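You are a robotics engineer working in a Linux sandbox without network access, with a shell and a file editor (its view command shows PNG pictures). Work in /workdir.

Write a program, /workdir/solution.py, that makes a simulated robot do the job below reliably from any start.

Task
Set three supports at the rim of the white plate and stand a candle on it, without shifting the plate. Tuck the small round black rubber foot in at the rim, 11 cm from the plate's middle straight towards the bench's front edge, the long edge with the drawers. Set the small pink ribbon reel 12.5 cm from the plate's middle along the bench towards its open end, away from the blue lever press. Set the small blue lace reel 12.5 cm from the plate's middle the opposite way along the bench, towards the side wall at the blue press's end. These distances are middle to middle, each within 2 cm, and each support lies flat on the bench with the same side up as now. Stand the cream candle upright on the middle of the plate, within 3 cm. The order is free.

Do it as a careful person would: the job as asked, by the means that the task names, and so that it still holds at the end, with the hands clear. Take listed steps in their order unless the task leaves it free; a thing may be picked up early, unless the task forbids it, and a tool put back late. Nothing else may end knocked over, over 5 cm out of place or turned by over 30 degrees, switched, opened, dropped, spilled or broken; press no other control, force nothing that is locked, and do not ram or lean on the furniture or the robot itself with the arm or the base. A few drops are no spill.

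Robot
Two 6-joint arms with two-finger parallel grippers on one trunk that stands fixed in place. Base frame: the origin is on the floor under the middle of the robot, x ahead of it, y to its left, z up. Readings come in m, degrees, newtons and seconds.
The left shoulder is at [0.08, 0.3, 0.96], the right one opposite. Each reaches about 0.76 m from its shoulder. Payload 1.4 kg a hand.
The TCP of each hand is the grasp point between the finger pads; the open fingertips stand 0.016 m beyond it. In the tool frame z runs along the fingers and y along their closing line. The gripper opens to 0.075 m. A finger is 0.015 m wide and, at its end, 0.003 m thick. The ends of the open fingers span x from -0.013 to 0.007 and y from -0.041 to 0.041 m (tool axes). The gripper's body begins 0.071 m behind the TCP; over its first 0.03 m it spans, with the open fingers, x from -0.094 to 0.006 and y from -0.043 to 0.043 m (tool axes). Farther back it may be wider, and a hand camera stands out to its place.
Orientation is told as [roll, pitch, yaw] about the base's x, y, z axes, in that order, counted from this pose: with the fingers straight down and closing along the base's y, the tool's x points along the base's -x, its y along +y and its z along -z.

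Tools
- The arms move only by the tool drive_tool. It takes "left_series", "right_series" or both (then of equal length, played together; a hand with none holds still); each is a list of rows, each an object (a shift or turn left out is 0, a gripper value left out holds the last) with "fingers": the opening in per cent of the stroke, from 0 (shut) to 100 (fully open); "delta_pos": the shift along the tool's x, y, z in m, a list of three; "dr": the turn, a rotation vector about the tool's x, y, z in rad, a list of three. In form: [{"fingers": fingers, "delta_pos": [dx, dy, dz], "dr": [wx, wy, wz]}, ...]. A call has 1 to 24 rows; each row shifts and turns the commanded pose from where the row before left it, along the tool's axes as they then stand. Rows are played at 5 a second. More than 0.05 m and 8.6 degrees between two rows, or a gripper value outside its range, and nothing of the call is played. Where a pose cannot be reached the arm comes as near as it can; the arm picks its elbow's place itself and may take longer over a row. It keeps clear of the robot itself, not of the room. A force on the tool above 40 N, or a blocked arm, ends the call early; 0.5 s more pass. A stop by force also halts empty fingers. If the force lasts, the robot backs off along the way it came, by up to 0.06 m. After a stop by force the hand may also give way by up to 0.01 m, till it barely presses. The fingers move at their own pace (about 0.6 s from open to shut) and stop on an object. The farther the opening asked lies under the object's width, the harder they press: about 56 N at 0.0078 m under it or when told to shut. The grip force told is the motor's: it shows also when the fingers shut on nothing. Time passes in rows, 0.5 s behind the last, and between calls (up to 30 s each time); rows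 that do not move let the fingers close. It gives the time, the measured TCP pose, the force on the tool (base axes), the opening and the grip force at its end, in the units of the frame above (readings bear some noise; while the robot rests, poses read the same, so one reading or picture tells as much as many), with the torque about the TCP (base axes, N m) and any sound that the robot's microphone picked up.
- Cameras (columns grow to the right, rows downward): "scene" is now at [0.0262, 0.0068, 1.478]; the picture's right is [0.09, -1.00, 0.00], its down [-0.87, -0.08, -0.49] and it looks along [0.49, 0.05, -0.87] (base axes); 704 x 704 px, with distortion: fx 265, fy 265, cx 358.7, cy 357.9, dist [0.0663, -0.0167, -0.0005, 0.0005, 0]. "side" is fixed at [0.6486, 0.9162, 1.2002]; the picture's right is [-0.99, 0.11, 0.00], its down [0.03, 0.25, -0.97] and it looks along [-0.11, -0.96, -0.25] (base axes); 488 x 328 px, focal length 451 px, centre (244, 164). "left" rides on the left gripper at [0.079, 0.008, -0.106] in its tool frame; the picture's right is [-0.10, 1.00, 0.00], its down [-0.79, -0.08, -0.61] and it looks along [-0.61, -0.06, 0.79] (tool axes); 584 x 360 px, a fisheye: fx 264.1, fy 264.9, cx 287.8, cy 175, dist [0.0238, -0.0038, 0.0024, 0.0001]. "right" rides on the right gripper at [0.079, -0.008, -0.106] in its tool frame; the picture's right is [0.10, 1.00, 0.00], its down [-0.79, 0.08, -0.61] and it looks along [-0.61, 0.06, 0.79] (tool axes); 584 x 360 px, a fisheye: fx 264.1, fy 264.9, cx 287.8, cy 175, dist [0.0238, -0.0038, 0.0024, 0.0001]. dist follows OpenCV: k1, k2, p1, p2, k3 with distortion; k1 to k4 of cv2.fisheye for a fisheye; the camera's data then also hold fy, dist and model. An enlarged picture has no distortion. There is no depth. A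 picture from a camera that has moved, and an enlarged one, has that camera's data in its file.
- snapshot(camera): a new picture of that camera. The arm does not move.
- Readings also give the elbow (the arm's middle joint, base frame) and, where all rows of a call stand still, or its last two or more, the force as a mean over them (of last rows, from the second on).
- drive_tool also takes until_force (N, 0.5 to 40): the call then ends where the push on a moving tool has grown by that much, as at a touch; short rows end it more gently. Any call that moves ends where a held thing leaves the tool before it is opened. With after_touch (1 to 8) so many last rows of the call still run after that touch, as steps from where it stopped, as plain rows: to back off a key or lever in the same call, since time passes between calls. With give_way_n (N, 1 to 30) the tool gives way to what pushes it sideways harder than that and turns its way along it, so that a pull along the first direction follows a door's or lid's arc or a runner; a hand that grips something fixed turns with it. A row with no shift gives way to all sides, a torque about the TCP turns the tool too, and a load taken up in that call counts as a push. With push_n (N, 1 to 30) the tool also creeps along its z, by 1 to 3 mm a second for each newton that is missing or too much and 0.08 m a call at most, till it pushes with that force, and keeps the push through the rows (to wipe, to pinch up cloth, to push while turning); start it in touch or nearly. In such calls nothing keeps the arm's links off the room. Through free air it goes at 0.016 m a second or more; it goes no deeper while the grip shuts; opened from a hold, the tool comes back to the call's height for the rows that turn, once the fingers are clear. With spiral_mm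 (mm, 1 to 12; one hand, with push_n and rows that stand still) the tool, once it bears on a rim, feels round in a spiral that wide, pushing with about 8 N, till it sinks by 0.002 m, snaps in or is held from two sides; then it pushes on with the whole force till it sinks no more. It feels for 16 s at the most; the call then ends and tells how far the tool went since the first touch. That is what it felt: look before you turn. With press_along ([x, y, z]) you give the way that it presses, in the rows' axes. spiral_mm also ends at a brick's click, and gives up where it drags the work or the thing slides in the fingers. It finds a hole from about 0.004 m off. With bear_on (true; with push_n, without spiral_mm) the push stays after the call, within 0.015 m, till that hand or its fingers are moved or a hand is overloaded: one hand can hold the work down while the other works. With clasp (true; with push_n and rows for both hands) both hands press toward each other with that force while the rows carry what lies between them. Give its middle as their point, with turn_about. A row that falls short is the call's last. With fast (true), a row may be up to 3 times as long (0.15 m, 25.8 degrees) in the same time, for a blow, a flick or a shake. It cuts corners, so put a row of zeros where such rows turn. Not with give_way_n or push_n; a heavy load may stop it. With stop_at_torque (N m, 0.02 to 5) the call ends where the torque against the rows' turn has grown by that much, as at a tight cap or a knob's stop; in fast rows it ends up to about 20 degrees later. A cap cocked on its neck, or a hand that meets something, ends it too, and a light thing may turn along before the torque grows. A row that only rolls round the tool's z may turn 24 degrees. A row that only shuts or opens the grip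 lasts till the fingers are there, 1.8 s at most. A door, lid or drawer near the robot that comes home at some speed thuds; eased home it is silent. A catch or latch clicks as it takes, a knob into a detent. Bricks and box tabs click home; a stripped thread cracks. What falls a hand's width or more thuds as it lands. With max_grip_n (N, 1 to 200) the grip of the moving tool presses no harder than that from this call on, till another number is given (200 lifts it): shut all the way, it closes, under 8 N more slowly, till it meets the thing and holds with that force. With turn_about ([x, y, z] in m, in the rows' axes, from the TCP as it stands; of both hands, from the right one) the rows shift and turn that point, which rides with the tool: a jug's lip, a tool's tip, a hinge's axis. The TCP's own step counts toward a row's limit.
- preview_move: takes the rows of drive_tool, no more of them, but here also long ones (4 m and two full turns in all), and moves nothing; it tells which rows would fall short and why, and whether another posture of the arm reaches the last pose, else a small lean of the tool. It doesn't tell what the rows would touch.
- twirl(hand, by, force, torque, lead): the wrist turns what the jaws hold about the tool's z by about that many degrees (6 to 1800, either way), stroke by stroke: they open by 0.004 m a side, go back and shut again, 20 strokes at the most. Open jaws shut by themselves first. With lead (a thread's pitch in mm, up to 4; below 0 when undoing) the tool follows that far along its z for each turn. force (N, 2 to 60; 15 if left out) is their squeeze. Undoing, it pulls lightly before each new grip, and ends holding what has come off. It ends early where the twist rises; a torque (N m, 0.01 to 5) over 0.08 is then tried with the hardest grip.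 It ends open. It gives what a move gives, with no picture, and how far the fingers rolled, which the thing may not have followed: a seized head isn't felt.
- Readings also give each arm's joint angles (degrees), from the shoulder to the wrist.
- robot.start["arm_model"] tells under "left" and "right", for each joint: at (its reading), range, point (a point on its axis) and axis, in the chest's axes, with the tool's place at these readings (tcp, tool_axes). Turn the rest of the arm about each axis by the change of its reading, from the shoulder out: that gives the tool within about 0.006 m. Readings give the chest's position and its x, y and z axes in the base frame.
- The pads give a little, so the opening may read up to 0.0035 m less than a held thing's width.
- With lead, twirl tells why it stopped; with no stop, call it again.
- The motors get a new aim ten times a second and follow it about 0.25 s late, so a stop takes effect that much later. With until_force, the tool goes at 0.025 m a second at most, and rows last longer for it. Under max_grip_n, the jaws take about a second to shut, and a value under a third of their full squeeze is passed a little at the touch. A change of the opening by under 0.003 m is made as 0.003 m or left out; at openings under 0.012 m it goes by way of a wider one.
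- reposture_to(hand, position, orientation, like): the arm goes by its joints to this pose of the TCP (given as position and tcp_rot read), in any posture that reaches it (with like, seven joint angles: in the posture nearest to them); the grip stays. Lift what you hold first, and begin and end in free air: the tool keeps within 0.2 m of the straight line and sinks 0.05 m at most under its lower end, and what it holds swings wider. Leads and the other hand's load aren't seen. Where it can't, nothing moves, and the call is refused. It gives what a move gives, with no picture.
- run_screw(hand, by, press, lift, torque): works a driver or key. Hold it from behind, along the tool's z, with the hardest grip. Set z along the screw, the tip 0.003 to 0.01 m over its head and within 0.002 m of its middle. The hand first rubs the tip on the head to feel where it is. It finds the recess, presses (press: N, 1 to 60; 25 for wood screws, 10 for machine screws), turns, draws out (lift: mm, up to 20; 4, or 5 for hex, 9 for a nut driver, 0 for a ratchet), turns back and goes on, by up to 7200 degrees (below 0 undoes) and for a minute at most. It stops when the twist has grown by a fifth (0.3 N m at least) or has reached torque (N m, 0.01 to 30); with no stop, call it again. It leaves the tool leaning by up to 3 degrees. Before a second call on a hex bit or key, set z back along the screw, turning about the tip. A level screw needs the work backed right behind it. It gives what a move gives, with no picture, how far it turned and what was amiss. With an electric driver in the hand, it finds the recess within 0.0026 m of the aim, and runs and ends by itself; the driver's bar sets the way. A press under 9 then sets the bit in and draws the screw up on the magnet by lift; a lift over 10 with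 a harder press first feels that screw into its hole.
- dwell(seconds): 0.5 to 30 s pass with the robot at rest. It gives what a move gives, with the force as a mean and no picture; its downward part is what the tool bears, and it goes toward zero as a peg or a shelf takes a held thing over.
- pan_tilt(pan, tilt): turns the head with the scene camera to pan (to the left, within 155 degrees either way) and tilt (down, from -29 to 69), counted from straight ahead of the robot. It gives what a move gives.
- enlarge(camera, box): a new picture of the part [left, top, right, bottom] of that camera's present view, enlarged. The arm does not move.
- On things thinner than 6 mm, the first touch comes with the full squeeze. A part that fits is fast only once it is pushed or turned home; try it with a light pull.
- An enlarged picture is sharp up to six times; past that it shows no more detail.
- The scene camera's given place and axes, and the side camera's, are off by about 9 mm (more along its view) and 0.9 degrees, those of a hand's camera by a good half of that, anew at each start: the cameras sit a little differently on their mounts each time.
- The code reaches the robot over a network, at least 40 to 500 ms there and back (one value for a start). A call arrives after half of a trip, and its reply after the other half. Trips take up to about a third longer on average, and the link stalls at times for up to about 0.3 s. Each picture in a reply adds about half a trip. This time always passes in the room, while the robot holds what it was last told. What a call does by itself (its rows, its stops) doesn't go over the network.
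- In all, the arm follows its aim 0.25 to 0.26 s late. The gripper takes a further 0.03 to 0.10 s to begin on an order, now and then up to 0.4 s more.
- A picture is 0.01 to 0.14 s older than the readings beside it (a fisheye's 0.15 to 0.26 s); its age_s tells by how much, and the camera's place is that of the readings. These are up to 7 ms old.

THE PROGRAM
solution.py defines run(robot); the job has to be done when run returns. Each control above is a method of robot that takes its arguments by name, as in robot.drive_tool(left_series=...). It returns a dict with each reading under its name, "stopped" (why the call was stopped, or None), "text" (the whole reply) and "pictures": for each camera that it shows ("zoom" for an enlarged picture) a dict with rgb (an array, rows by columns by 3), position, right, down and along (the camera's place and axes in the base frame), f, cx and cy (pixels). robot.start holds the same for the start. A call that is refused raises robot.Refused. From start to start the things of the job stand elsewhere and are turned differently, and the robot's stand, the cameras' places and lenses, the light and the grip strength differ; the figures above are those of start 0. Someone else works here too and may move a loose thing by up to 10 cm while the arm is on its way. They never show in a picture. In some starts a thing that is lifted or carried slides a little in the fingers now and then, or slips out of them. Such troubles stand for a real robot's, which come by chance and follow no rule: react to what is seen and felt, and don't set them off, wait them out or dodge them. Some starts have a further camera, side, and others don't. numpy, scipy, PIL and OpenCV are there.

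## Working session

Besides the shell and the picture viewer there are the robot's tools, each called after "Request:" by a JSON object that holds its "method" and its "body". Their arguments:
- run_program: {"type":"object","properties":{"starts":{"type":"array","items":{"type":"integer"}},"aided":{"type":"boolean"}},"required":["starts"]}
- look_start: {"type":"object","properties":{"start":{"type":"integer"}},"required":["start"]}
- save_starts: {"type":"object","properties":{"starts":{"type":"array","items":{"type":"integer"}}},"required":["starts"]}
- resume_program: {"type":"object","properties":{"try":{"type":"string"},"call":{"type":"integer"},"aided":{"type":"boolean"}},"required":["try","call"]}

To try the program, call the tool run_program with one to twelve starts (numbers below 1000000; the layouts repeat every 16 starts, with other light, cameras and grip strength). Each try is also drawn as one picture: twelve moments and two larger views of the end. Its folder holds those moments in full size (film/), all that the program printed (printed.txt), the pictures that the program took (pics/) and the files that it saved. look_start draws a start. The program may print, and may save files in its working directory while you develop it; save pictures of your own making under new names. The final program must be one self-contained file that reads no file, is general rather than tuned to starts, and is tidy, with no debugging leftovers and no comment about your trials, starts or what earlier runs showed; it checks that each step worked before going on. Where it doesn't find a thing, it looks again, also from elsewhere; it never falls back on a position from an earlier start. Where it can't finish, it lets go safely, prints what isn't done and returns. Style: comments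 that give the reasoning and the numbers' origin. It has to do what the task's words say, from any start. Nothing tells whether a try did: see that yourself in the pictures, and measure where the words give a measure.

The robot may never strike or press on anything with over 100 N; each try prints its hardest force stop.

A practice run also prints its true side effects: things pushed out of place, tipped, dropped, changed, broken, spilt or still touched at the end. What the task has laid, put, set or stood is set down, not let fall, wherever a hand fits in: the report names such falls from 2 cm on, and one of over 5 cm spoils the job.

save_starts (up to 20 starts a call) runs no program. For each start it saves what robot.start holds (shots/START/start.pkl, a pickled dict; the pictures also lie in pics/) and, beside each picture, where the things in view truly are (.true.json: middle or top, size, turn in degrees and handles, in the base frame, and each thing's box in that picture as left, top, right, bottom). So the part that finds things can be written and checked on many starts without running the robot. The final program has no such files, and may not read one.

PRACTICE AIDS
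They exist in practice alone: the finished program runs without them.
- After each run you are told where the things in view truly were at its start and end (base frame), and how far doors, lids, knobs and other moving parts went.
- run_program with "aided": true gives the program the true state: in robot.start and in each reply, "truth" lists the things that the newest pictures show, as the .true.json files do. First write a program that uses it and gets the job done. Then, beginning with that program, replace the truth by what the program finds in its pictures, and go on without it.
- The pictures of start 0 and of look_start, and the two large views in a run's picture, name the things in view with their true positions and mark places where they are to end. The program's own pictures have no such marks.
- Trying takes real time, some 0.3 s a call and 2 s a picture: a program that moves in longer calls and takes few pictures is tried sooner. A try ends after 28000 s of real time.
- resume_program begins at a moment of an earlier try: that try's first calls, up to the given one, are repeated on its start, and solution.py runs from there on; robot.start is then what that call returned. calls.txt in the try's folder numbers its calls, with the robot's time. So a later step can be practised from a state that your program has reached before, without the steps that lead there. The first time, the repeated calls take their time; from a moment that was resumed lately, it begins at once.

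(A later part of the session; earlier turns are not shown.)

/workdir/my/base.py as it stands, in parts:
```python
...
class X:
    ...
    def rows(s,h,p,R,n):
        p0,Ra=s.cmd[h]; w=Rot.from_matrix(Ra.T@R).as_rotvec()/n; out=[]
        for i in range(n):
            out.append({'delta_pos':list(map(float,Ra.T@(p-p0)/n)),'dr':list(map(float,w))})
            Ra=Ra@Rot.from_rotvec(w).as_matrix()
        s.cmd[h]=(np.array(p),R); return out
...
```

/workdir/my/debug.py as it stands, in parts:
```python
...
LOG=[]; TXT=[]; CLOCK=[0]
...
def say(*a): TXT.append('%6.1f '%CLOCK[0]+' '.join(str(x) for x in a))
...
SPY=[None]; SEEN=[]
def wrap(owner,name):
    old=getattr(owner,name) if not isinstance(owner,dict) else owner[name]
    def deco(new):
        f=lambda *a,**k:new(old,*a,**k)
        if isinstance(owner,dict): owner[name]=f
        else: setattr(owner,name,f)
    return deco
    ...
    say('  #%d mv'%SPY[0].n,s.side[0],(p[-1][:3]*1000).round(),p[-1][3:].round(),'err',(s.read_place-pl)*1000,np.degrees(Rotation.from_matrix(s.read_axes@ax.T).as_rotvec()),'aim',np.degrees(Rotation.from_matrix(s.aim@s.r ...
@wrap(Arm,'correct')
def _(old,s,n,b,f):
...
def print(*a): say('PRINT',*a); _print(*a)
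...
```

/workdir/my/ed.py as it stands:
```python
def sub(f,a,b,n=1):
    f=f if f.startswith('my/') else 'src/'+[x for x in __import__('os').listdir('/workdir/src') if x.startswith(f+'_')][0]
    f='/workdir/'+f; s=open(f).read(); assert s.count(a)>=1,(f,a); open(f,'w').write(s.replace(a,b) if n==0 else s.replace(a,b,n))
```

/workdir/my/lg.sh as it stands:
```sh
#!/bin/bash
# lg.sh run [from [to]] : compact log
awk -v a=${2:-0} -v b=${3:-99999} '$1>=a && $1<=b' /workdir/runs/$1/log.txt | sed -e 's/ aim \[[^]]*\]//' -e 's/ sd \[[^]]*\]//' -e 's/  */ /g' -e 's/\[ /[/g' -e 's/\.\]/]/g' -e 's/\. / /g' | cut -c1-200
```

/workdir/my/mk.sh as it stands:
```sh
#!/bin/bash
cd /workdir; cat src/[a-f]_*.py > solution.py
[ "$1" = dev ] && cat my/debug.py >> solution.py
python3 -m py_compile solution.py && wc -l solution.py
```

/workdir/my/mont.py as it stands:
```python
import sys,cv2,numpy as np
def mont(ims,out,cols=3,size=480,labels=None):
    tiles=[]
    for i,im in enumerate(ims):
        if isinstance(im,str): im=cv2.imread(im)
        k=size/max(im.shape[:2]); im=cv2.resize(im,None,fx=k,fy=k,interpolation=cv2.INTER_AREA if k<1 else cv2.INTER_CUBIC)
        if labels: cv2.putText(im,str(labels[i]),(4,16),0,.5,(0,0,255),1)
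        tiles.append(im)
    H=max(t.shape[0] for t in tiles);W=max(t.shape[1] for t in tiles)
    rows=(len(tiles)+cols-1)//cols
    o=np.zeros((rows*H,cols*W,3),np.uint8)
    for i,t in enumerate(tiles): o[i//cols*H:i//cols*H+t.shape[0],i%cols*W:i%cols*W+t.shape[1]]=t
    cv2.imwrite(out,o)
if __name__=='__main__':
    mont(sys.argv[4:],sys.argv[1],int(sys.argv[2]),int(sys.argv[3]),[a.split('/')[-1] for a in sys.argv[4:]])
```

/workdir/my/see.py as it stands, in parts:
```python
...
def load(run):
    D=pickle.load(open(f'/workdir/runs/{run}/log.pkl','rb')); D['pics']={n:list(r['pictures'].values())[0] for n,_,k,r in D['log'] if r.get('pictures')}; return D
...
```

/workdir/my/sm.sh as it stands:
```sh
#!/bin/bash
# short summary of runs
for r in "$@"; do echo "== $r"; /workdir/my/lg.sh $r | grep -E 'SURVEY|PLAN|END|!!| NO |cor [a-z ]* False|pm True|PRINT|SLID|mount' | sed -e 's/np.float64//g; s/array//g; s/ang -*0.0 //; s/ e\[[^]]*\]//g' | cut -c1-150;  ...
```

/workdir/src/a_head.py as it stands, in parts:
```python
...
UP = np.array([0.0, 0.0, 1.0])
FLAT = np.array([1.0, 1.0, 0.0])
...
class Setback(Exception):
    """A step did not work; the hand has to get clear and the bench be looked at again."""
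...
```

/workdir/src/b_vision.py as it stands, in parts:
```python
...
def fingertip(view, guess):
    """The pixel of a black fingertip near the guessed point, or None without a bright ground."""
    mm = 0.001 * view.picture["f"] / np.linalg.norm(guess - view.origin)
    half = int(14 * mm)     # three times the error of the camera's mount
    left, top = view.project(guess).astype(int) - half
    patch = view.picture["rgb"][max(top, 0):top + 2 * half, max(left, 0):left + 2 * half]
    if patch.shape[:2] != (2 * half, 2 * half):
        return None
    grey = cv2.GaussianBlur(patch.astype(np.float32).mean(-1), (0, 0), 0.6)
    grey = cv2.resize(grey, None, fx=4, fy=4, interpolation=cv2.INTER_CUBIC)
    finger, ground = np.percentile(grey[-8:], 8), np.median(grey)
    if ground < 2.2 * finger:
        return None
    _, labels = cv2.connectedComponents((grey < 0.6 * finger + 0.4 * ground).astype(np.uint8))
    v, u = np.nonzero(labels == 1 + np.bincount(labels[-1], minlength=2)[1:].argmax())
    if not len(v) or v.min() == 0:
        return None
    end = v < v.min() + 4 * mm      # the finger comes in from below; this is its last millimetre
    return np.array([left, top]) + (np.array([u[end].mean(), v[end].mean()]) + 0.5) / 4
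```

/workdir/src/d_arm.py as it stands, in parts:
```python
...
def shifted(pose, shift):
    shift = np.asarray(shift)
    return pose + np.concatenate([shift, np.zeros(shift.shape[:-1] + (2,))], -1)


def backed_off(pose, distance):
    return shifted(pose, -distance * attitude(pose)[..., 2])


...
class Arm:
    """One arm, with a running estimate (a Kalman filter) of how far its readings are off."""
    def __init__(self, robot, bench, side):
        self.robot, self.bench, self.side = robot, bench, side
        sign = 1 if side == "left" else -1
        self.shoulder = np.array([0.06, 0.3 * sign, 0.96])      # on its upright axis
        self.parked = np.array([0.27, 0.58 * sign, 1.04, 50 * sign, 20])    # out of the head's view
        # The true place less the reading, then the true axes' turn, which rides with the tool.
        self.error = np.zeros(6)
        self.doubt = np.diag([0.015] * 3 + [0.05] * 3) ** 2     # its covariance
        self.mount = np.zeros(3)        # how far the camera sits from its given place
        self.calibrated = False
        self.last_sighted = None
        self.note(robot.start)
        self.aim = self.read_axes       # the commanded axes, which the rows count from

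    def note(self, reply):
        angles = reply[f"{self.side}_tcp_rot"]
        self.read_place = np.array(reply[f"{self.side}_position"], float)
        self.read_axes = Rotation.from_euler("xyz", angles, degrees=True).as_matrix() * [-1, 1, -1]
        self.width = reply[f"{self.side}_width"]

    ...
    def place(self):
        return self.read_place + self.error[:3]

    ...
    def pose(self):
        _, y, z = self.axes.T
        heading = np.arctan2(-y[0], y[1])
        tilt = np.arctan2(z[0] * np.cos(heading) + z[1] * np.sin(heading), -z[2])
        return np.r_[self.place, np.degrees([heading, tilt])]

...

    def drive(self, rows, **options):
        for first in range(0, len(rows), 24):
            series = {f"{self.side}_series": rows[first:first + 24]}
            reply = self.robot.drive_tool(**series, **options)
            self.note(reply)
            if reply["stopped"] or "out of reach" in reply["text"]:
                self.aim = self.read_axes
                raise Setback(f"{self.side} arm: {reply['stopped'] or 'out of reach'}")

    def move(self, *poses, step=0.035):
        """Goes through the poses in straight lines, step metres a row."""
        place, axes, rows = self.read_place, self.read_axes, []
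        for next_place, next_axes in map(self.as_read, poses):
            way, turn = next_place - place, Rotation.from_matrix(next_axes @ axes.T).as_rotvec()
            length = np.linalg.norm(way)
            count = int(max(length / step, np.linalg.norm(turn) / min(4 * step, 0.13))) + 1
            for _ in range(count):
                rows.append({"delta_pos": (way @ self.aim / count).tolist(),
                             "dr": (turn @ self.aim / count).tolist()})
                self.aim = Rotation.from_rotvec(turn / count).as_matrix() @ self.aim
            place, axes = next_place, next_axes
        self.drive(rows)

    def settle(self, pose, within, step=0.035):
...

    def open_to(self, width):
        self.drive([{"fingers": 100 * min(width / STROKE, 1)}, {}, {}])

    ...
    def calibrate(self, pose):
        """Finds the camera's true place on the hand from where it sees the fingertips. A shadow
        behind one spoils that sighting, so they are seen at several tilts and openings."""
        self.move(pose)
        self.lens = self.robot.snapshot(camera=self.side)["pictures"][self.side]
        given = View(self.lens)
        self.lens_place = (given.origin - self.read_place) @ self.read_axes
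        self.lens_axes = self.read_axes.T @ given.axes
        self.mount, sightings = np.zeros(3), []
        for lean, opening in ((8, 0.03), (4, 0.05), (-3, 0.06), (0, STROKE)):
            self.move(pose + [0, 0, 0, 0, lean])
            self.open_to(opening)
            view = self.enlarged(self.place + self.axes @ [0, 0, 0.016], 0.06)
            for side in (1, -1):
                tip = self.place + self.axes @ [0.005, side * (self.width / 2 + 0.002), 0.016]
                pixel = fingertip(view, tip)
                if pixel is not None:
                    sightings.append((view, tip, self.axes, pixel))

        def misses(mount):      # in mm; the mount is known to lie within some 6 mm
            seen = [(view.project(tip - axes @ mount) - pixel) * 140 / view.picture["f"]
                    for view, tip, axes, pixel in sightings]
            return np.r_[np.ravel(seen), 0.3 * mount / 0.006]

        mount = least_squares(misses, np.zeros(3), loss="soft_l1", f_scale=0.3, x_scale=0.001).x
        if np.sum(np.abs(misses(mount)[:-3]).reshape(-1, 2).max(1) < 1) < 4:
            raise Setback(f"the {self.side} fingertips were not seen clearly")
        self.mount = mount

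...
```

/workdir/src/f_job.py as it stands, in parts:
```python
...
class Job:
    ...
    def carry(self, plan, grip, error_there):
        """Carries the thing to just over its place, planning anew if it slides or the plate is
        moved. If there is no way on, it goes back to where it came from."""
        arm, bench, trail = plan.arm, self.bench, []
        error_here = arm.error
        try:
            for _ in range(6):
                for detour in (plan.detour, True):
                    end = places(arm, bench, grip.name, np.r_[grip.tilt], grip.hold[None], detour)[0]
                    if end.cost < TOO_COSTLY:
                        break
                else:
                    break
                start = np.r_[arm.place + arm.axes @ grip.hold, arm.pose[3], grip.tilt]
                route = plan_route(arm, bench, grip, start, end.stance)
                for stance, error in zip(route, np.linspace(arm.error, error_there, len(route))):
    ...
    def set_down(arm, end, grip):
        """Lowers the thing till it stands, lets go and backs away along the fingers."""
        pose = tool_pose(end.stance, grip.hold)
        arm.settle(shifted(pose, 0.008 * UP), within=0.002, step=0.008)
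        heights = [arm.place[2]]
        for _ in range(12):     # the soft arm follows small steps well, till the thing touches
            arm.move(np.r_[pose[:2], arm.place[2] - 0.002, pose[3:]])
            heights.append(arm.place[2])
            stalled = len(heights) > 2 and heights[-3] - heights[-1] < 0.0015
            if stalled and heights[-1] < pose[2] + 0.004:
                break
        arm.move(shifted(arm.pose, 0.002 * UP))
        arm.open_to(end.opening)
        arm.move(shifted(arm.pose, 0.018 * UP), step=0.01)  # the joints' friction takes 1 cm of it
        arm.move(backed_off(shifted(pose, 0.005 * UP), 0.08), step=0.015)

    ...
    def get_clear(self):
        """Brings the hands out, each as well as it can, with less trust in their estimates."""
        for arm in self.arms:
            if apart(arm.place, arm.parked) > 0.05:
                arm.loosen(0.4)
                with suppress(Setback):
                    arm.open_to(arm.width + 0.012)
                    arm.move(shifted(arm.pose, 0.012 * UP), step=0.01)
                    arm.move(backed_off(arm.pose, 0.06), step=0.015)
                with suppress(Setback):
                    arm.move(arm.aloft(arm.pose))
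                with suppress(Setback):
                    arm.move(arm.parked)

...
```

```bash
cd /workdir && my/sm.sh 010_start14 010_start4 | grep -v -E 'END'; my/sm.sh 010_start5 | grep mount; my/lg.sh 010_start4 | grep -B4 -A6 '!!' | cut -c1-150;  my/lg.sh 010_start14 | awk '/PLAN lace/{p=1} /DOWN/{if(p)exit} p' | cut -c1-150
```

```text
== 010_start14
 10.7 #9 SURVEY [623 -10] ang -0.5 cand [-128 444] ribb [-185 146] lace [-165 -193] rubb [11 -346]
 26.6 mount left [-5.6 2.4 4.4] xxxxxxxx
 44.6 mount right [-1.8 -4.3 -1.1] xxxxxxxx
 48.7 PLAN candle 0.7 left ('pick 0.0', ([17., 62]), 0.075) ('end 0.0', (-29.0)) 0.1s
 107.3 #101 SURVEY [623 -10] ang -0.5 cand [-4 0] ribb [-185 146] lace [-165 -193] rubb [11 -346]
 107.3 PLAN ribbon reel 8.9 left ('pick 0.4', ([-14., 47]), 0.059) ('end 8.1', (-49.0)) 0.2s
 154.9 #145 SURVEY [623 -10] ang -0.5 cand [-4 0] ribb [-3 7] lace [-165 -193] rubb [11 -346]
 154.9 PLAN lace reel 19.1 right ('pick 12.7', ([-68., 50]), 0.043) ('end 5.8', (64.0)) 0.2s
 217.4 #198 SURVEY [623 -10] ang -0.5 cand [-4 0] ribb [-3 7] lace [1 -8] rubb [11 -346]
 217.4 PLAN rubber foot 8.1 right ('pick 0.3', ([-31., 41]), 0.049) ('end 7.6', (1.0)) 0.3s
 267.3 #240 SURVEY [623 -10] ang -0.5 cand [-4 0] ribb [-3 7] lace [1 -8] rubb [-8 -1]
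== 010_start4
 10.1 #9 SURVEY [554 -87] cand [-37 364] ribb [-26 312] lace [-212 -27] rubb [44 -222]
 27.1 mount left [1 -1.5 -2.2] xxxxxxxx
 47.4 mount right [-4.3 0.7 5.6] xxxxxxx-
 51.4 PLAN candle 0.1 left ('pick 0.0', ([-3., 50]), 0.075) ('end 0.0', (-38.0)) 0.2s
 110.9 #97 SURVEY [554 -87] cand [0 0] ribb [-26 312] lace [-212 -27] rubb [44 -222]
 110.9 PLAN ribbon reel 2.7 left ('pick 0.2', ([-10., 38]), 0.059) ('end 2.5', (-76.0)) 0.2s
 161.5 !! 142 drive_tool None ["left hand out of reach, approached as far as the arm can: row 1 (row 1: the arm can't take that pose from this posture
 161.5 PRINT Setback: left arm: out of reach.
 172.7 #152 SURVEY [554 -87] cand [0 0] ribb [0 5] lace [-212 -27] rubb [43 -221]
 172.7 PLAN lace reel 5.0 right ('pick 1.3', ([-36., 38]), 0.059) ('end 3.6', (74.0)) 0.3s
 224.4 #191 SURVEY [554 -87] cand [0 0] ribb [0 5] lace [3 -5] rubb [43 -221]
 224.4 PLAN rubber foot 8.0 right ('pick 0.0', ([-1., 41]), 0.049) ('end 7.8', (-2.0)) 0.5s
 278.3 #239 SURVEY [554 -87] cand [-0 0] ribb [0 5] lace [3 -5] rubb [-12 -1]
 33.6 mount left [0 0 0] xxxxxxxx
 67.0 mount left [-2.9 3 5 ] xxxxxxxx
 90.7 mount right [-5.9 -1.9 5.5] xxxxxxxx
 157.4 #138 mv l [553 46 883] [-76 38] err [0.6 -0.3 2 ] [0.1 -0.1 -0 ] F [-0.2, -0.3, 3.7] w 31.0 st 0.0
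 158.3 #139 mv l [553 46 883] [-76 38] err [0.8 -0.2 1.7] [0.1 -0.1 0.1] F [0.6, -0.4, 5.7] w 31.0 st 0.0
 159.1 #140 mv l [553 46 883] [-76 38] err [0.9 -0.9 1.5] [-0.2 -0.2 -0 ] F [3.6, -1.3, 7.8] w 31.0 st 0.0
 160.0 #141 mv l [553 45 887] [-76 38] err [0.2 0.8 -2 ] [-0.1 -0.1 0 ] F [-2.7, 0.0, 4.0] w 31.0 st 0.0
 161.5 !! 142 drive_tool None ["left hand out of reach, approached as far as the arm can: row 1 (row 1: the arm can't take that pose from this posture
 161.5 PRINT Setback: left arm: out of reach.
 161.5 CLEAR
 164.0 #144 mv l [555 45 899] [-76 39] err [-2.8 0.5 -16.2] [-1.2 -2.4 -0.2] F [5.8, -1.3, 1.9] w 59.8 st 0.0
 165.7 #145 mv l [543 83 928] [-76 40] err [-11.8 4.6 -21.4] [2.3 3.7 0.4] F [6.5, -2.3, -2.2] w 60.0 st 0.0
 167.1 #146 mv l [522 92 1013] [-75 37] err [2.6 0.2 14.8] [-1.4 -1.1 -0.5] F [-9.9, 2.1, -5.0] w 60.0 st 0.0
 171.4 #147 mv l [270 580 1040] [50 20] err [3.4 -0.2 -0.3] [0.2 1 -0.6] F [-3.2, -3.9, -3.9] w 60.0 st 0.0
 154.9 PLAN lace reel 19.1 right ('pick 12.7', array([-68., 50]), 0.043) ('end 5.8', np.float64(64.0)) 0.2s
 162.4 #147 mv r [544 -193 1013] [64 44] err [-2.1 -1.9 0.5] [-0.3 -0.1 -0.4] F [1.1, 0.2, -0.5] w 43.0 st 0.1
 162.4 #148 see plate OK score 0.91 seen 1.00 agree 0.93 d [-1.2 2.7 -8.8] lean [0.2 1.9]
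 162.4 cor plate True miss [1.2 -2.7 8.8] [1.9 -0.2] shift [-16.9 -2.7 -0.3] twist [-1.2 0.9 -1.6]
 166.9 #149 mv r [432 -264 1012] [-68 50] err [-0.3 0.8 -1.4] [0.5 -0.5 0.5] F [-5.5, -4.8, -2.4] w 43.0 st 2.2
 168.5 #150 mv r [432 -264 930] [-68 50] err [1.8 1.7 5.4] [0.1 -0.2 -0 ] F [-0.1, -0.2, 1.4] w 43.0 st 0.0
 169.3 #151 mv r [432 -264 930] [-68 50] err [-0 -0 -1.9] [0 -0.1 -0 ] F [0.1, 0.1, 0.9] w 43.0 st 0.0
 169.3 #152 see lace reel OK score 0.99 seen 1.00 agree 1.00 d [8.3 1.3 3 ] lean [-4.2 -2.6]
 169.3 cor lace reel True miss [-8.3 -1.3 -3 ] [-2.6 4.2] shift [-24.4 -3.6 -3.4] twist [-0.8 0.9 -1.9]
 171.0 #153 mv r [445 -296 901] [-68 50] err [0.4 0.3 2.1] [-0.4 -0.2 -0.1] F [2.1, 1.5, 2.8] w 43.0 st 0.0
 171.0 #154 see lace reel OK score 0.94 seen 1.00 agree 1.00 d [-1.3 -3.7 -0.8] lean [-3.3 -3.4]
 171.0 cor lace reel True miss [1.3 3.7 0.8] [-3.4 3.3] shift [-22.3 -0.7 -3.2] twist [-0.1 0.7 -1.9]
 172.7 #155 mv r [455 -321 879] [-68 50] err [4.2 -0.2 2.2] [-0.4 -0.7 0.3] F [1.5, 2.3, 2.3] w 43.0 st 0.0
 173.5 #156 mv r [455 -321 879] [-68 50] err [4.3 -0.3 2 ] [-0.2 -0.9 0.1] F [2.7, 1.8, 2.7] w 43.0 st 0.0
 174.3 #157 mv r [455 -321 879] [-68 50] err [1 -0.3 -0.4] [0 -0.4 -0.2] F [4.6, 1.7, 3.5] w 43.0 st 0.0
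 174.3 #158 see lace reel OK score 0.85 seen 1.00 agree 0.93 d [-1.6 1.3 1.7] lean [-4.1 -1.6]
 174.3 cor lace reel True miss [1.6 -1.3 -1.7] [-1.6 4.1] shift [-20.9 -1.3 -4.5] twist [0.1 0.6 -2.2]
 175.3 #159 mv r [455 -321 879] [-68 50] err [2.2 -0.8 -1.6] [-0.1 -0.1 -0.2] F [4.0, 2.0, 2.3] w 43.0 st 0.0
 176.2 #160 mv r [455 -321 879] [-68 50] err [1 -0.5 -1.3] [-0.1 -0 -0.3] F [4.8, 1.8, 1.9] w 43.0 st 0.0
 177.0 #161 mv r [455 -321 879] [-68 50] err [-3.5 -0.5 -1.1] [0.2 0.2 0.2] F [5.4, 3.0, 1.0] w 43.0 st 0.0
 179.8 ROUTE hold [7.3 0 17.7] end [-0 -4 0] [56 50] h 0.040 len 0.25/0.25 5
 181.1 #163 mv r [450 -321 917] [-68 50] err [-12.1 -1.2 -10.4] [-0.2 3.2 0.3] F [-1.3, -1.1, -2.9] w 30.8 st 0.0
 182.2 #164 mv r [450 -321 917] [-68 50] err [-2.6 0.5 -2.6] [0.4 0.7 0.3] F [-0.5, 0.3, -1.4] w 30.8 st 0.0
 182.2 #165 pm False 0.93
 184.8 #166 mv r [489 -279 917] [-37 50] err [4.8 -0.8 2.6] [0.9 -0.1 -0.5] F [0.7, -1.1, -2.0] w 30.8 st 0.0
 185.6 #167 mv r [489 -279 917] [-37 50] err [1.2 -0.2 0.4] [0.4 -0.1 0.1] F [7.5, 2.0, 0.2] w 30.8 st 0.0
 185.6 #168 pm False 0.93
 188.3 #169 mv r [529 -239 917] [-6 50] err [-4.9 2.3 5.1] [0.2 -0.6 0 ] F [-6.5, -0.8, -0.2] w 30.8 st 0.0
 189.1 #170 mv r [529 -239 917] [-6 50] err [0.4 0 -1.1] [0.1 0.1 0.2] F [-8.6, -2.3, -1.8] w 30.8 st 0.0
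 189.1 #171 pm False 0.93
 191.8 #172 mv r [572 -199 917] [25 50] err [0.7 0.1 2.7] [0.5 -0.5 -0.4] F [-8.0, -0.5, -2.1] w 30.8 st 0.0
 191.8 #173 pm False 0.94
 194.7 #174 mv r [617 -158 917] [56 50] err [2 -0.8 3.1] [-0.2 -0.2 0.2] F [-14.2, -0.4, -1.9] w 30.8 st 0.0
 194.7 #175 pm False 0.94
```

```bash
cd /workdir && cat > my/calls.py <<'EOF'
import sys; sys.path.insert(0,'/workdir/my')
from see import *
D=load(sys.argv[1]); s=sys.argv[2]
for n,name,k,r in D['log']:
    if int(sys.argv[3])<=n<=int(sys.argv[4]): print(n,name,r[s+'_joint angles'],r[s+'_position'],r[s+'_width'],[l[:420] for l in r['text'].split('\n') if 'reach' in l])
EOF
python3 my/calls.py 010_start4 left 139 145; python3 - <<'EOF'
import sys; sys.path.insert(0,'/workdir/my')
from see import *
D=load('010_start4'); print([(j['at'],j['range']) for j in D['start']['arm_model']['left']['joints']] if 'joints' in D['start']['arm_model']['left'] else D['start']['arm_model']['left'].keys())
ims=[];lab=[]
D=load('010_start5')
for n,name,k,r in D['log']:
    if n<26 and name=='enlarge' and k['camera']!='scene': ims.append(r['pictures']['zoom']['rgb'][:,:,::-1].copy()); lab.append(f'5: {n}')
D=load('010_start14')
for n in (144,152,158,165):
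    im=D['pics'][n]['rgb'][:,:,::-1].copy()
    if n==165: im=im[270:470,380:580]
    ims.append(im); lab.append(f'14: {n}')
mont(ims,'/workdir/my/m.png',4,360,lab)
EOF
```

```text
139 drive_tool [22.4, 46.4, 0.0, 64.9, 39.8, 60.5, -48.8] [0.5473, 0.0411, 0.8888] 0.031 []
140 drive_tool [22.5, 46.4, 0.0, 65.1, 39.5, 60.3, -48.7] [0.5474, 0.0404, 0.8883] 0.031 []
141 drive_tool [22.3, 46.4, 0.0, 65.1, 39.5, 60.2, -48.8] [0.5476, 0.0412, 0.8883] 0.031 []
142 drive_tool [22.3, 46.3, 0.0, 65.1, 39.2, 60.2, -48.8] [0.5492, 0.0408, 0.8905] 0.048 ["left hand out of reach, approached as far as the arm can: row 1 (row 1: the arm can't take that pose from this posture; short by 0.0 m and 5.0 degrees)"]
143 drive_tool [22.4, 46.3, 0.0, 65.1, 39.2, 60.2, -48.8] [0.549, 0.0405, 0.8905] 0.06 []
144 drive_tool [22.3, 43.6, 0.0, 71.6, 32.9, 59.6, -48.7] [0.5462, 0.041, 0.8863] 0.0598 []
145 drive_tool [18.3, 39.7, 0.0, 70.6, 45.7, 57.7, -52.2] [0.5248, 0.0833, 0.9106] 0.06 []
dict_keys(['at', 'range', 'point', 'axis', 'slides', 'tcp', 'tool_axes'])
```

View /workdir/my/m.png

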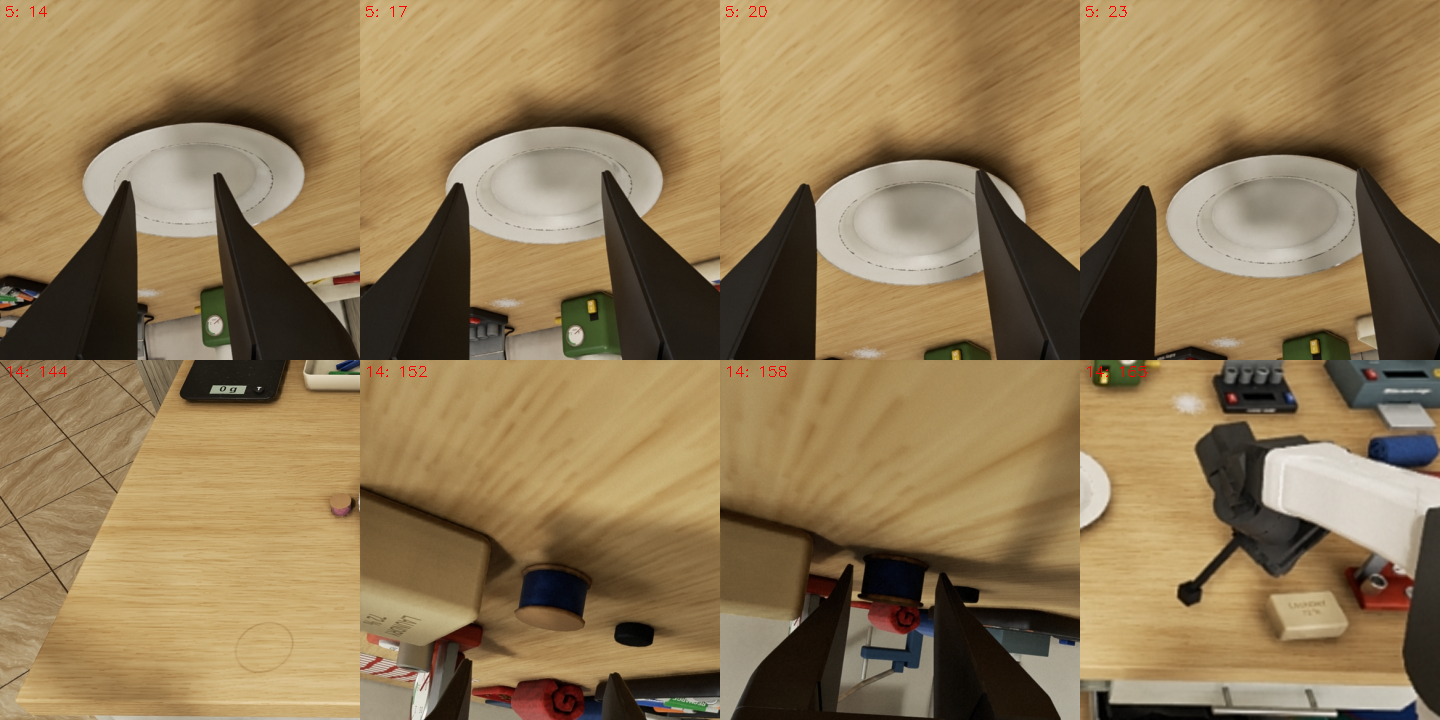

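```bash
cd /workdir && awk '$1>=148 && $1<=167' runs/010_start4/log.txt | grep ' mv ' | sed -e 's/  */ /g' | cut -c1-150; cat runs/01*/log.txt runs/009*/log.txt | grep -o 'aim \[[^]]*\]' | tr -d 'aim[]' | python3 -c "
import sys,numpy as np
a=np.array([[float(x) for x in l.split()] for l in sys.stdin]); n=np.linalg.norm(a,axis=1); print(np.percentile(n,[50,90,99,100]))"
cat > my/ft.py <<'EOF'
import sys; sys.path.insert(0,'/workdir/my')
from see import *
import see
class Rob:
    def __init__(s,D,i): s.L=D['log']; s.i=i; s.start=D['start']
    def __getattr__(s,n):
        def f(**k): e=s.L[s.i]; s.i+=1; assert e[1]==n,(e[:2],n); return e[3]
        return f
ls=see.least_squares
for run in sys.argv[1:]:
    D=load(run); L=D['log']
    for i,(n,name,k,r) in enumerate(L):
        if name=='snapshot' and k['camera']!='scene' and L[i+3][1]=='enlarge' and L[i+6][1]=='enlarge' and L[i+9][1]=='enlarge':
            a=Arm(Rob(D,i-1),None,k['camera']); a.move=lambda *p,**k:a.note(a.robot.drive_tool())
            def l2(f,*x,**kw):
                r=ls(f,*x,**kw); print(run,n,(r.x*1000).round(1),' '.join('%.1f,%.1f'%tuple(m) for m in f(r.x)[:-3].reshape(-1,2))); return r
            see.least_squares=l2
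            try: a.calibrate(np.zeros(5))
            except Setback as e: print('   FAIL')
EOF
python3 my/ft.py 010_start5 010_start4 010_start0 010_start14 009_start2 009_start12 009_start15
```

```text
 148.8 #128 mv l [553. 46. 888.] [-76. 38.] err [ 0.4 -1.2 -1.4] [-0.4 0. -0. ] aim [1.1 0.4 0.1] F [-1.6, 0.4, 0.0] w 31.0 st 0.0
 149.7 #129 mv l [553. 46. 885.] [-76. 38.] err [ 0.5 -1.2 1.7] [-0.2 -0.1 -0.1] aim [1.3 0.5 0.2] F [-3.3, 0.9, 1.4] w 31.0 st 0.0
 150.5 #130 mv l [553. 46. 884.] [-76. 38.] err [1.5 0.5 2.4] [-0.3 -0.2 0.1] aim [1.6 0.7 0.1] F [8.6, -3.7, 3.5] w 31.0 st 0.0
 151.4 #131 mv l [553. 46. 885.] [-76. 38.] err [ 0.7 -1. 1.7] [-0.4 -0.3 -0.1] aim [2. 1. 0.1] F [5.3, -2.0, 3.5] w 31.0 st 0.0
 152.3 #132 mv l [553. 46. 884.] [-76. 38.] err [ 0.5 -1. 1.6] [-0.2 -0.3 0. ] aim [2.2 1.3 0.1] F [-0.2, 0.1, 1.8] w 31.0 st 0.0
 153.1 #133 mv l [553. 46. 884.] [-76. 38.] err [ 0.6 -0. 1.9] [ 0.1 -0.4 0.1] aim [2. 1.7 0.1] F [2.6, -1.4, 2.7] w 31.0 st 0.0
 154.0 #134 mv l [553. 46. 884.] [-76. 38.] err [ 0.6 -0.5 1.9] [ 0.1 -0.4 0.1] aim [ 1.9 2.1 -0. ] F [3.3, -0.8, 4.2] w 31.0 st 0.0
 154.8 #135 mv l [553. 46. 884.] [-76. 38.] err [1.4 1.2 2.1] [ 0.1 -0.5 -0. ] aim [ 1.9 2.6 -0. ] F [4.8, -1.9, 3.3] w 31.0 st 0.0
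 155.7 #136 mv l [553. 46. 884.] [-76. 38.] err [ 0.6 -0.2 1.6] [ 0. -0.5 -0.2] aim [1.8 3.1 0.1] F [-3.5, 1.5, 3.4] w 31.0 st 0.0
 156.6 #137 mv l [553. 46. 883.] [-76. 38.] err [ 0.6 -0.2 2. ] [ 0. -0.4 -0. ] aim [1.8 3.5 0.2] F [-1.4, 0.0, 4.5] w 31.0 st 0.0
 157.4 #138 mv l [553. 46. 883.] [-76. 38.] err [ 0.6 -0.3 2. ] [ 0.1 -0.1 -0. ] aim [1.7 3.6 0.2] F [-0.2, -0.3, 3.7] w 31.0 st 0.0
 158.3 #139 mv l [553. 46. 883.] [-76. 38.] err [ 0.8 -0.2 1.7] [ 0.1 -0.1 0.1] aim [1.6 3.8 0.1] F [0.6, -0.4, 5.7] w 31.0 st 0.0
 159.1 #140 mv l [553. 46. 883.] [-76. 38.] err [ 0.9 -0.9 1.5] [-0.2 -0.2 -0. ] aim [1.8 4. 0.1] F [3.6, -1.3, 7.8] w 31.0 st 0.0
 160.0 #141 mv l [553. 45. 887.] [-76. 38.] err [ 0.2 0.8 -2. ] [-0.1 -0.1 0. ] aim [1.9 4. 0.1] F [-2.7, 0.0, 4.0] w 31.0 st 0.0
 164.0 #144 mv l [555. 45. 899.] [-76. 39.] err [ -2.8 0.5 -16.2] [-1.2 -2.4 -0.2] aim [1.2 2.4 0.3] F [5.8, -1.3, 1.9] w 59.8 st 0.0
 165.7 #145 mv l [543. 83. 928.] [-76. 40.] err [-11.8 4.6 -21.4] [2.3 3.7 0.4] aim [-1.1 -1.3 -0.2] F [6.5, -2.3, -2.2] w 60.0 st 0.0
[0.678233   2.40311193 4.30180191 6.06052803]
010_start5 11 [ 0.5  5.2 -0.8] -2.5,-0.0 -1.1,-0.0 -2.7,-0.2 -0.0,-0.3 4.3,6.9 0.0,-0.1 6.2,7.9 0.9,-0.0
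   FAIL
010_start5 35 [-2.9  3.   5. ] 0.0,0.0 -0.1,0.0 -0.6,0.2 -0.0,-0.2 10.9,3.7 -0.1,0.0 -0.0,-0.3 0.3,-0.2
010_start5 51 [-5.9 -1.9  5.5] 0.0,0.2 -0.2,-0.0 0.0,0.2 0.1,-0.2 -0.1,0.0 -0.0,-0.4 -0.0,0.3 0.2,-0.2
010_start4 11 [ 1.  -1.5 -2.2] 0.5,-0.3 0.2,0.1 -0.0,-0.4 0.0,0.2 0.0,-0.2 -10.5,3.6 -0.5,-0.2 0.1,0.5
010_start4 27 [-4.3  0.7  5.6] 0.1,0.1 -0.1,0.2 -0.1,-0.3 -0.0,-0.2 -0.3,-0.0 0.1,0.3 0.2,-0.1
010_start0 11 [ 4.8 -5.6 -2.1] 0.2,0.2 -0.1,-0.1 -0.0,0.0 0.0,-0.4 15.3,3.5 0.0,-0.2 -0.6,0.4 -0.1,-0.3
010_start0 27 [1.2 0.7 1.1] 0.9,-0.2 1.8,-0.0 0.1,-0.2 1.7,0.0 -0.1,-0.3 -4.7,3.9 -0.4,-0.1 -9.1,4.6
010_start14 11 [-5.6  2.4  4.4] 0.0,-0.3 -0.2,-0.1 0.2,0.0 0.2,0.3 -0.2,-0.1 -0.3,0.3 -0.0,-0.2 0.3,0.1
010_start14 27 [-1.8 -4.3 -1.1] 0.1,0.0 -0.1,0.1 0.0,-0.3 -0.1,0.2 0.1,-0.3 0.1,0.2 -0.1,-0.5 -0.0,0.3
009_start2 11 [-0.3  3.2  5.3] -0.1,0.2 -16.3,12.1 -0.1,0.2 0.0,-0.1 7.8,-7.0 0.1,-0.2 -0.1,0.2 0.2,-0.2
009_start2 27 [ 4.2  2.3 -6.8] 0.4,-0.2 0.9,-0.0 0.2,-0.2 1.4,-0.1 -0.2,0.2 -6.4,0.4 -0.3,-0.3 -8.9,0.4
009_start12 11 [-9.1  7.6  8.8] 0.2,0.1 -0.0,-0.1 0.3,0.0 0.2,-0.4 -0.1,0.6 0.0,-0.1 -0.4,0.4 -0.5,-0.2
009_start12 27 [2.6 2.  3.6] -0.0,-0.1 -0.2,0.1 0.3,-0.2 0.3,0.1 -0.1,-0.1 0.2,0.1 -0.1,-0.3 -12.9,7.3
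009_start15 11 [-4.1 -4.8  5.4] -0.0,2.0 -8.6,1.4 0.2,-0.1 0.1,-0.0 -0.1,-0.3 0.2,-0.3 -0.0,-0.1
009_start15 27 [-3.   0.3  7.3] 0.2,0.0 -0.1,-0.0 -0.1,0.0 -0.1,-0.0 0.1,0.1 0.0,-0.1 -0.1,-0.0 0.2,0.0
```

```bash
cd /workdir && PYTHONPATH=my python3 - <<'EOF'
from ed import sub
sub('b','''    return np.array([left, top]) + (np.array''','''    if np.ptp(u[end]) > 4 * 5 * mm:     # too wide for a tip: it has merged with a shadow
        return None
    return np.array([left, top]) + (np.array''')
sub('d','''        mount = least_squares(misses, np.zeros(3), loss="soft_l1", f_scale=0.3, x_scale=0.001).x
''','''        mount = np.zeros(3)
        for loss in ("soft_l1", "cauchy"):      # false sightings count less, then hardly at all
            mount = least_squares(misses, mount, loss=loss, f_scale=0.3, x_scale=0.001).x
''')
sub('d','''    def drive(self, rows, **options):
        for first in range(0, len(rows), 24):
            series = {f"{self.side}_series": rows[first:first + 24]}
            reply = self.robot.drive_tool(**series, **options)
            self.note(reply)
            if reply["stopped"] or "out of reach" in reply["text"]:
                self.aim = self.read_axes
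                raise Setback(f"{self.side} arm: {reply['stopped'] or 'out of reach'}")
''','''    def drive(self, rows, **options):
        """Plays the rows. Gives False if one fell short."""
        for first in range(0, len(rows), 24):
            series = {f"{self.side}_series": rows[first:first + 24]}
            reply = self.robot.drive_tool(**series, **options)
            self.note(reply)
            if reply["stopped"] or "out of reach" in reply["text"]:
                self.aim = self.read_axes       # the command is then set to where the tool is
                if reply["stopped"]:
                    raise Setback(reply["stopped"])
                return False
        return True
''')
sub('d','''        self.drive(rows)
''','''        if not self.drive(rows) and np.linalg.norm(self.read_place - place) > 0.01:
            raise Setback(f"the {self.side} arm could not reach")
''')
sub('d','''    def open_to(self''','''    def nudge(self, over, rise):
        """One short step up or down that keeps the tool over a point."""
        self.drive([{"delta_pos": (((over - self.place) * FLAT + rise * UP) @ self.aim).tolist()}])

    def lift(self, height):
        """Straight up in short goes. On reversing, some joints stick for 1 cm or more while others
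        move, which in one go would throw the hand that far sideways."""
        start = self.place
        for _ in range(8):
            if self.place[2] < start[2] + height:
                self.nudge(start, 0.006)

    def touch_down(self, place):
        """Lowers the tool till it no longer follows its command. The higher above the expected
        place that happens, the longer it has to last, lest a sticking joint pass for a touch."""
        pushed = 0.0
        for _ in range(20):
            before = self.place[2]
            self.nudge(place, -0.002)
            pushed = max(pushed + 0.002 - 2 * (before - self.place[2]), 0)
            if pushed > 0.003 + max(self.place[2] - place[2], 0):
                break
        self.nudge(self.place, 0.003)       # take the push off again

    def open_to(self''')
s=open('src/f_job.py').read()
a=s.index("        heights = [arm.place[2]]"); b=s.index("        arm.move(backed_off(shifted(pose, 0.005")
s=s[:a]+'''        arm.touch_down(pose[:3])
        arm.open_to(end.opening)
        arm.lift(0.005)
'''+s[b:]
open('src/f_job.py','w').write(s)
sub('f','''        try:
            for _ in range(6):''','''        try:
            arm.lift(0.008)
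            for _ in range(6):''')
sub('f','''                    arm.move(shifted(arm.pose, 0.012 * UP), step=0.01)
''','''                    arm.lift(0.005)
''')
sub('my/debug.py',"@wrap(Arm,'correct')","""@wrap(Arm,'nudge')
def _(old,s,over,rise):
    z=s.place[2]; old(s,over,rise); say('  #%d mv nudge %.0f'%(SPY[0].n,rise*1000),'dz %.1f'%((s.place[2]-z)*1000),'off',(s.place-over)*1000,'Fz',LOG[-1][3][s.side+'_wrist_force'][2],'w %.1f'%(s.width*1000))
@wrap(Arm,'correct')""")
EOF
python3 my/ft.py 010_start5 010_start4 010_start0 009_start2 009_start15; my/mk.sh dev
```

```text
010_start5 11 [-3.1  3.1  5.5] -0.2,-0.0 -0.5,0.1 0.2,-0.3 0.1,-0.2 -0.1,0.1 0.4,0.2
010_start5 11 [-3.1  3.1  5.4] -0.2,-0.0 -0.5,0.1 0.1,-0.3 0.1,-0.2 -0.1,0.1 0.4,0.2
010_start5 35 [-2.9  3.   5. ] 0.0,0.0 -0.1,0.0 -0.6,0.2 -0.0,-0.2 10.9,3.7 -0.1,0.0 -0.0,-0.3 0.3,-0.2
010_start5 35 [-2.9  3.   5.2] 0.1,0.1 -0.1,0.1 -0.5,0.2 -0.0,-0.1 10.9,3.7 -0.1,0.1 0.1,-0.2 0.4,-0.2
010_start5 51 [-5.9 -1.9  5.5] 0.0,0.2 -0.2,-0.0 0.0,0.2 0.1,-0.2 -0.1,0.0 -0.0,-0.4 -0.0,0.3 0.2,-0.2
010_start5 51 [-5.9 -1.9  5.5] 0.0,0.2 -0.2,-0.0 0.0,0.2 0.0,-0.2 -0.1,0.0 -0.0,-0.4 -0.0,0.3 0.2,-0.2
010_start4 11 [ 1.  -1.5 -2.2] 0.5,-0.3 0.2,0.1 -0.0,-0.4 0.0,0.2 0.0,-0.2 -10.5,3.6 -0.5,-0.2 0.1,0.5
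010_start4 11 [ 1.  -1.5 -1.9] 0.4,-0.2 0.1,0.2 -0.0,-0.3 -0.1,0.3 0.0,-0.0 -10.6,3.7 -0.5,-0.1 -0.0,0.6
010_start4 27 [-4.3  0.7  5.6] 0.1,0.1 -0.1,0.2 -0.1,-0.3 -0.0,-0.2 -0.3,-0.0 0.1,0.3 0.2,-0.1
010_start4 27 [-4.3  0.7  5.5] 0.1,0.1 -0.1,0.2 -0.1,-0.3 -0.0,-0.2 -0.3,-0.0 0.1,0.3 0.2,-0.1
010_start0 11 [ 4.6 -5.7 -1.6] 0.3,0.3 -0.1,-0.1 0.2,0.1 0.0,-0.4 0.0,-0.1 -0.4,0.5 -0.2,-0.2
010_start0 11 [ 4.7 -5.7 -1.7] 0.3,0.3 -0.1,-0.0 0.1,0.1 0.1,-0.3 0.0,-0.1 -0.5,0.6 -0.2,-0.2
010_start0 27 [-1.2  1.9  5.1] 0.5,-0.0 0.2,0.0 -0.0,-0.0 -0.3,0.0 -0.1,-0.1 -0.1,0.1
010_start0 27 [-1.2  1.8  5.1] 0.5,-0.0 0.3,0.0 -0.0,-0.0 -0.2,0.0 -0.0,-0.1 -0.1,0.1
009_start2 11 [-0.5  3.1  5.5] 0.0,0.1 -16.3,12.0 0.0,0.1 0.0,-0.1 0.1,-0.3 0.0,0.1 0.1,-0.3
009_start2 11 [-0.6  3.1  5.6] -0.0,0.1 -16.4,12.1 0.0,0.1 -0.0,-0.1 -0.0,-0.3 0.0,0.2 0.0,-0.3
009_start2 27 [ 2.4  3.1 -3.5] 0.2,-0.0 -0.2,0.0 0.1,-0.0 0.1,-0.0 -0.1,0.3 -0.1,-0.2
009_start2 27 [ 2.4  3.1 -3.5] 0.2,-0.0 -0.2,0.0 0.1,-0.0 0.1,-0.0 -0.1,0.3 -0.1,-0.2
009_start15 11 [-4.  -4.8  5.4] -8.7,1.5 0.2,0.0 0.1,0.1 -0.1,-0.2 0.2,-0.2 -0.0,-0.0
009_start15 11 [-4.  -4.7  5.5] -8.7,1.5 0.1,0.1 0.1,0.1 -0.2,-0.1 0.1,-0.2 -0.1,0.0
009_start15 27 [-3.   0.3  7.3] 0.2,0.0 -0.1,-0.0 -0.1,0.0 -0.1,-0.0 0.1,0.1 0.0,-0.1 -0.1,-0.0 0.2,0.0
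009_start15 27 [-3.   0.3  7.3] 0.2,0.0 -0.1,-0.0 -0.1,0.0 -0.1,-0.0 0.2,0.1 0.0,-0.1 -0.1,-0.0 0.2,0.0
1216 solution.py
```

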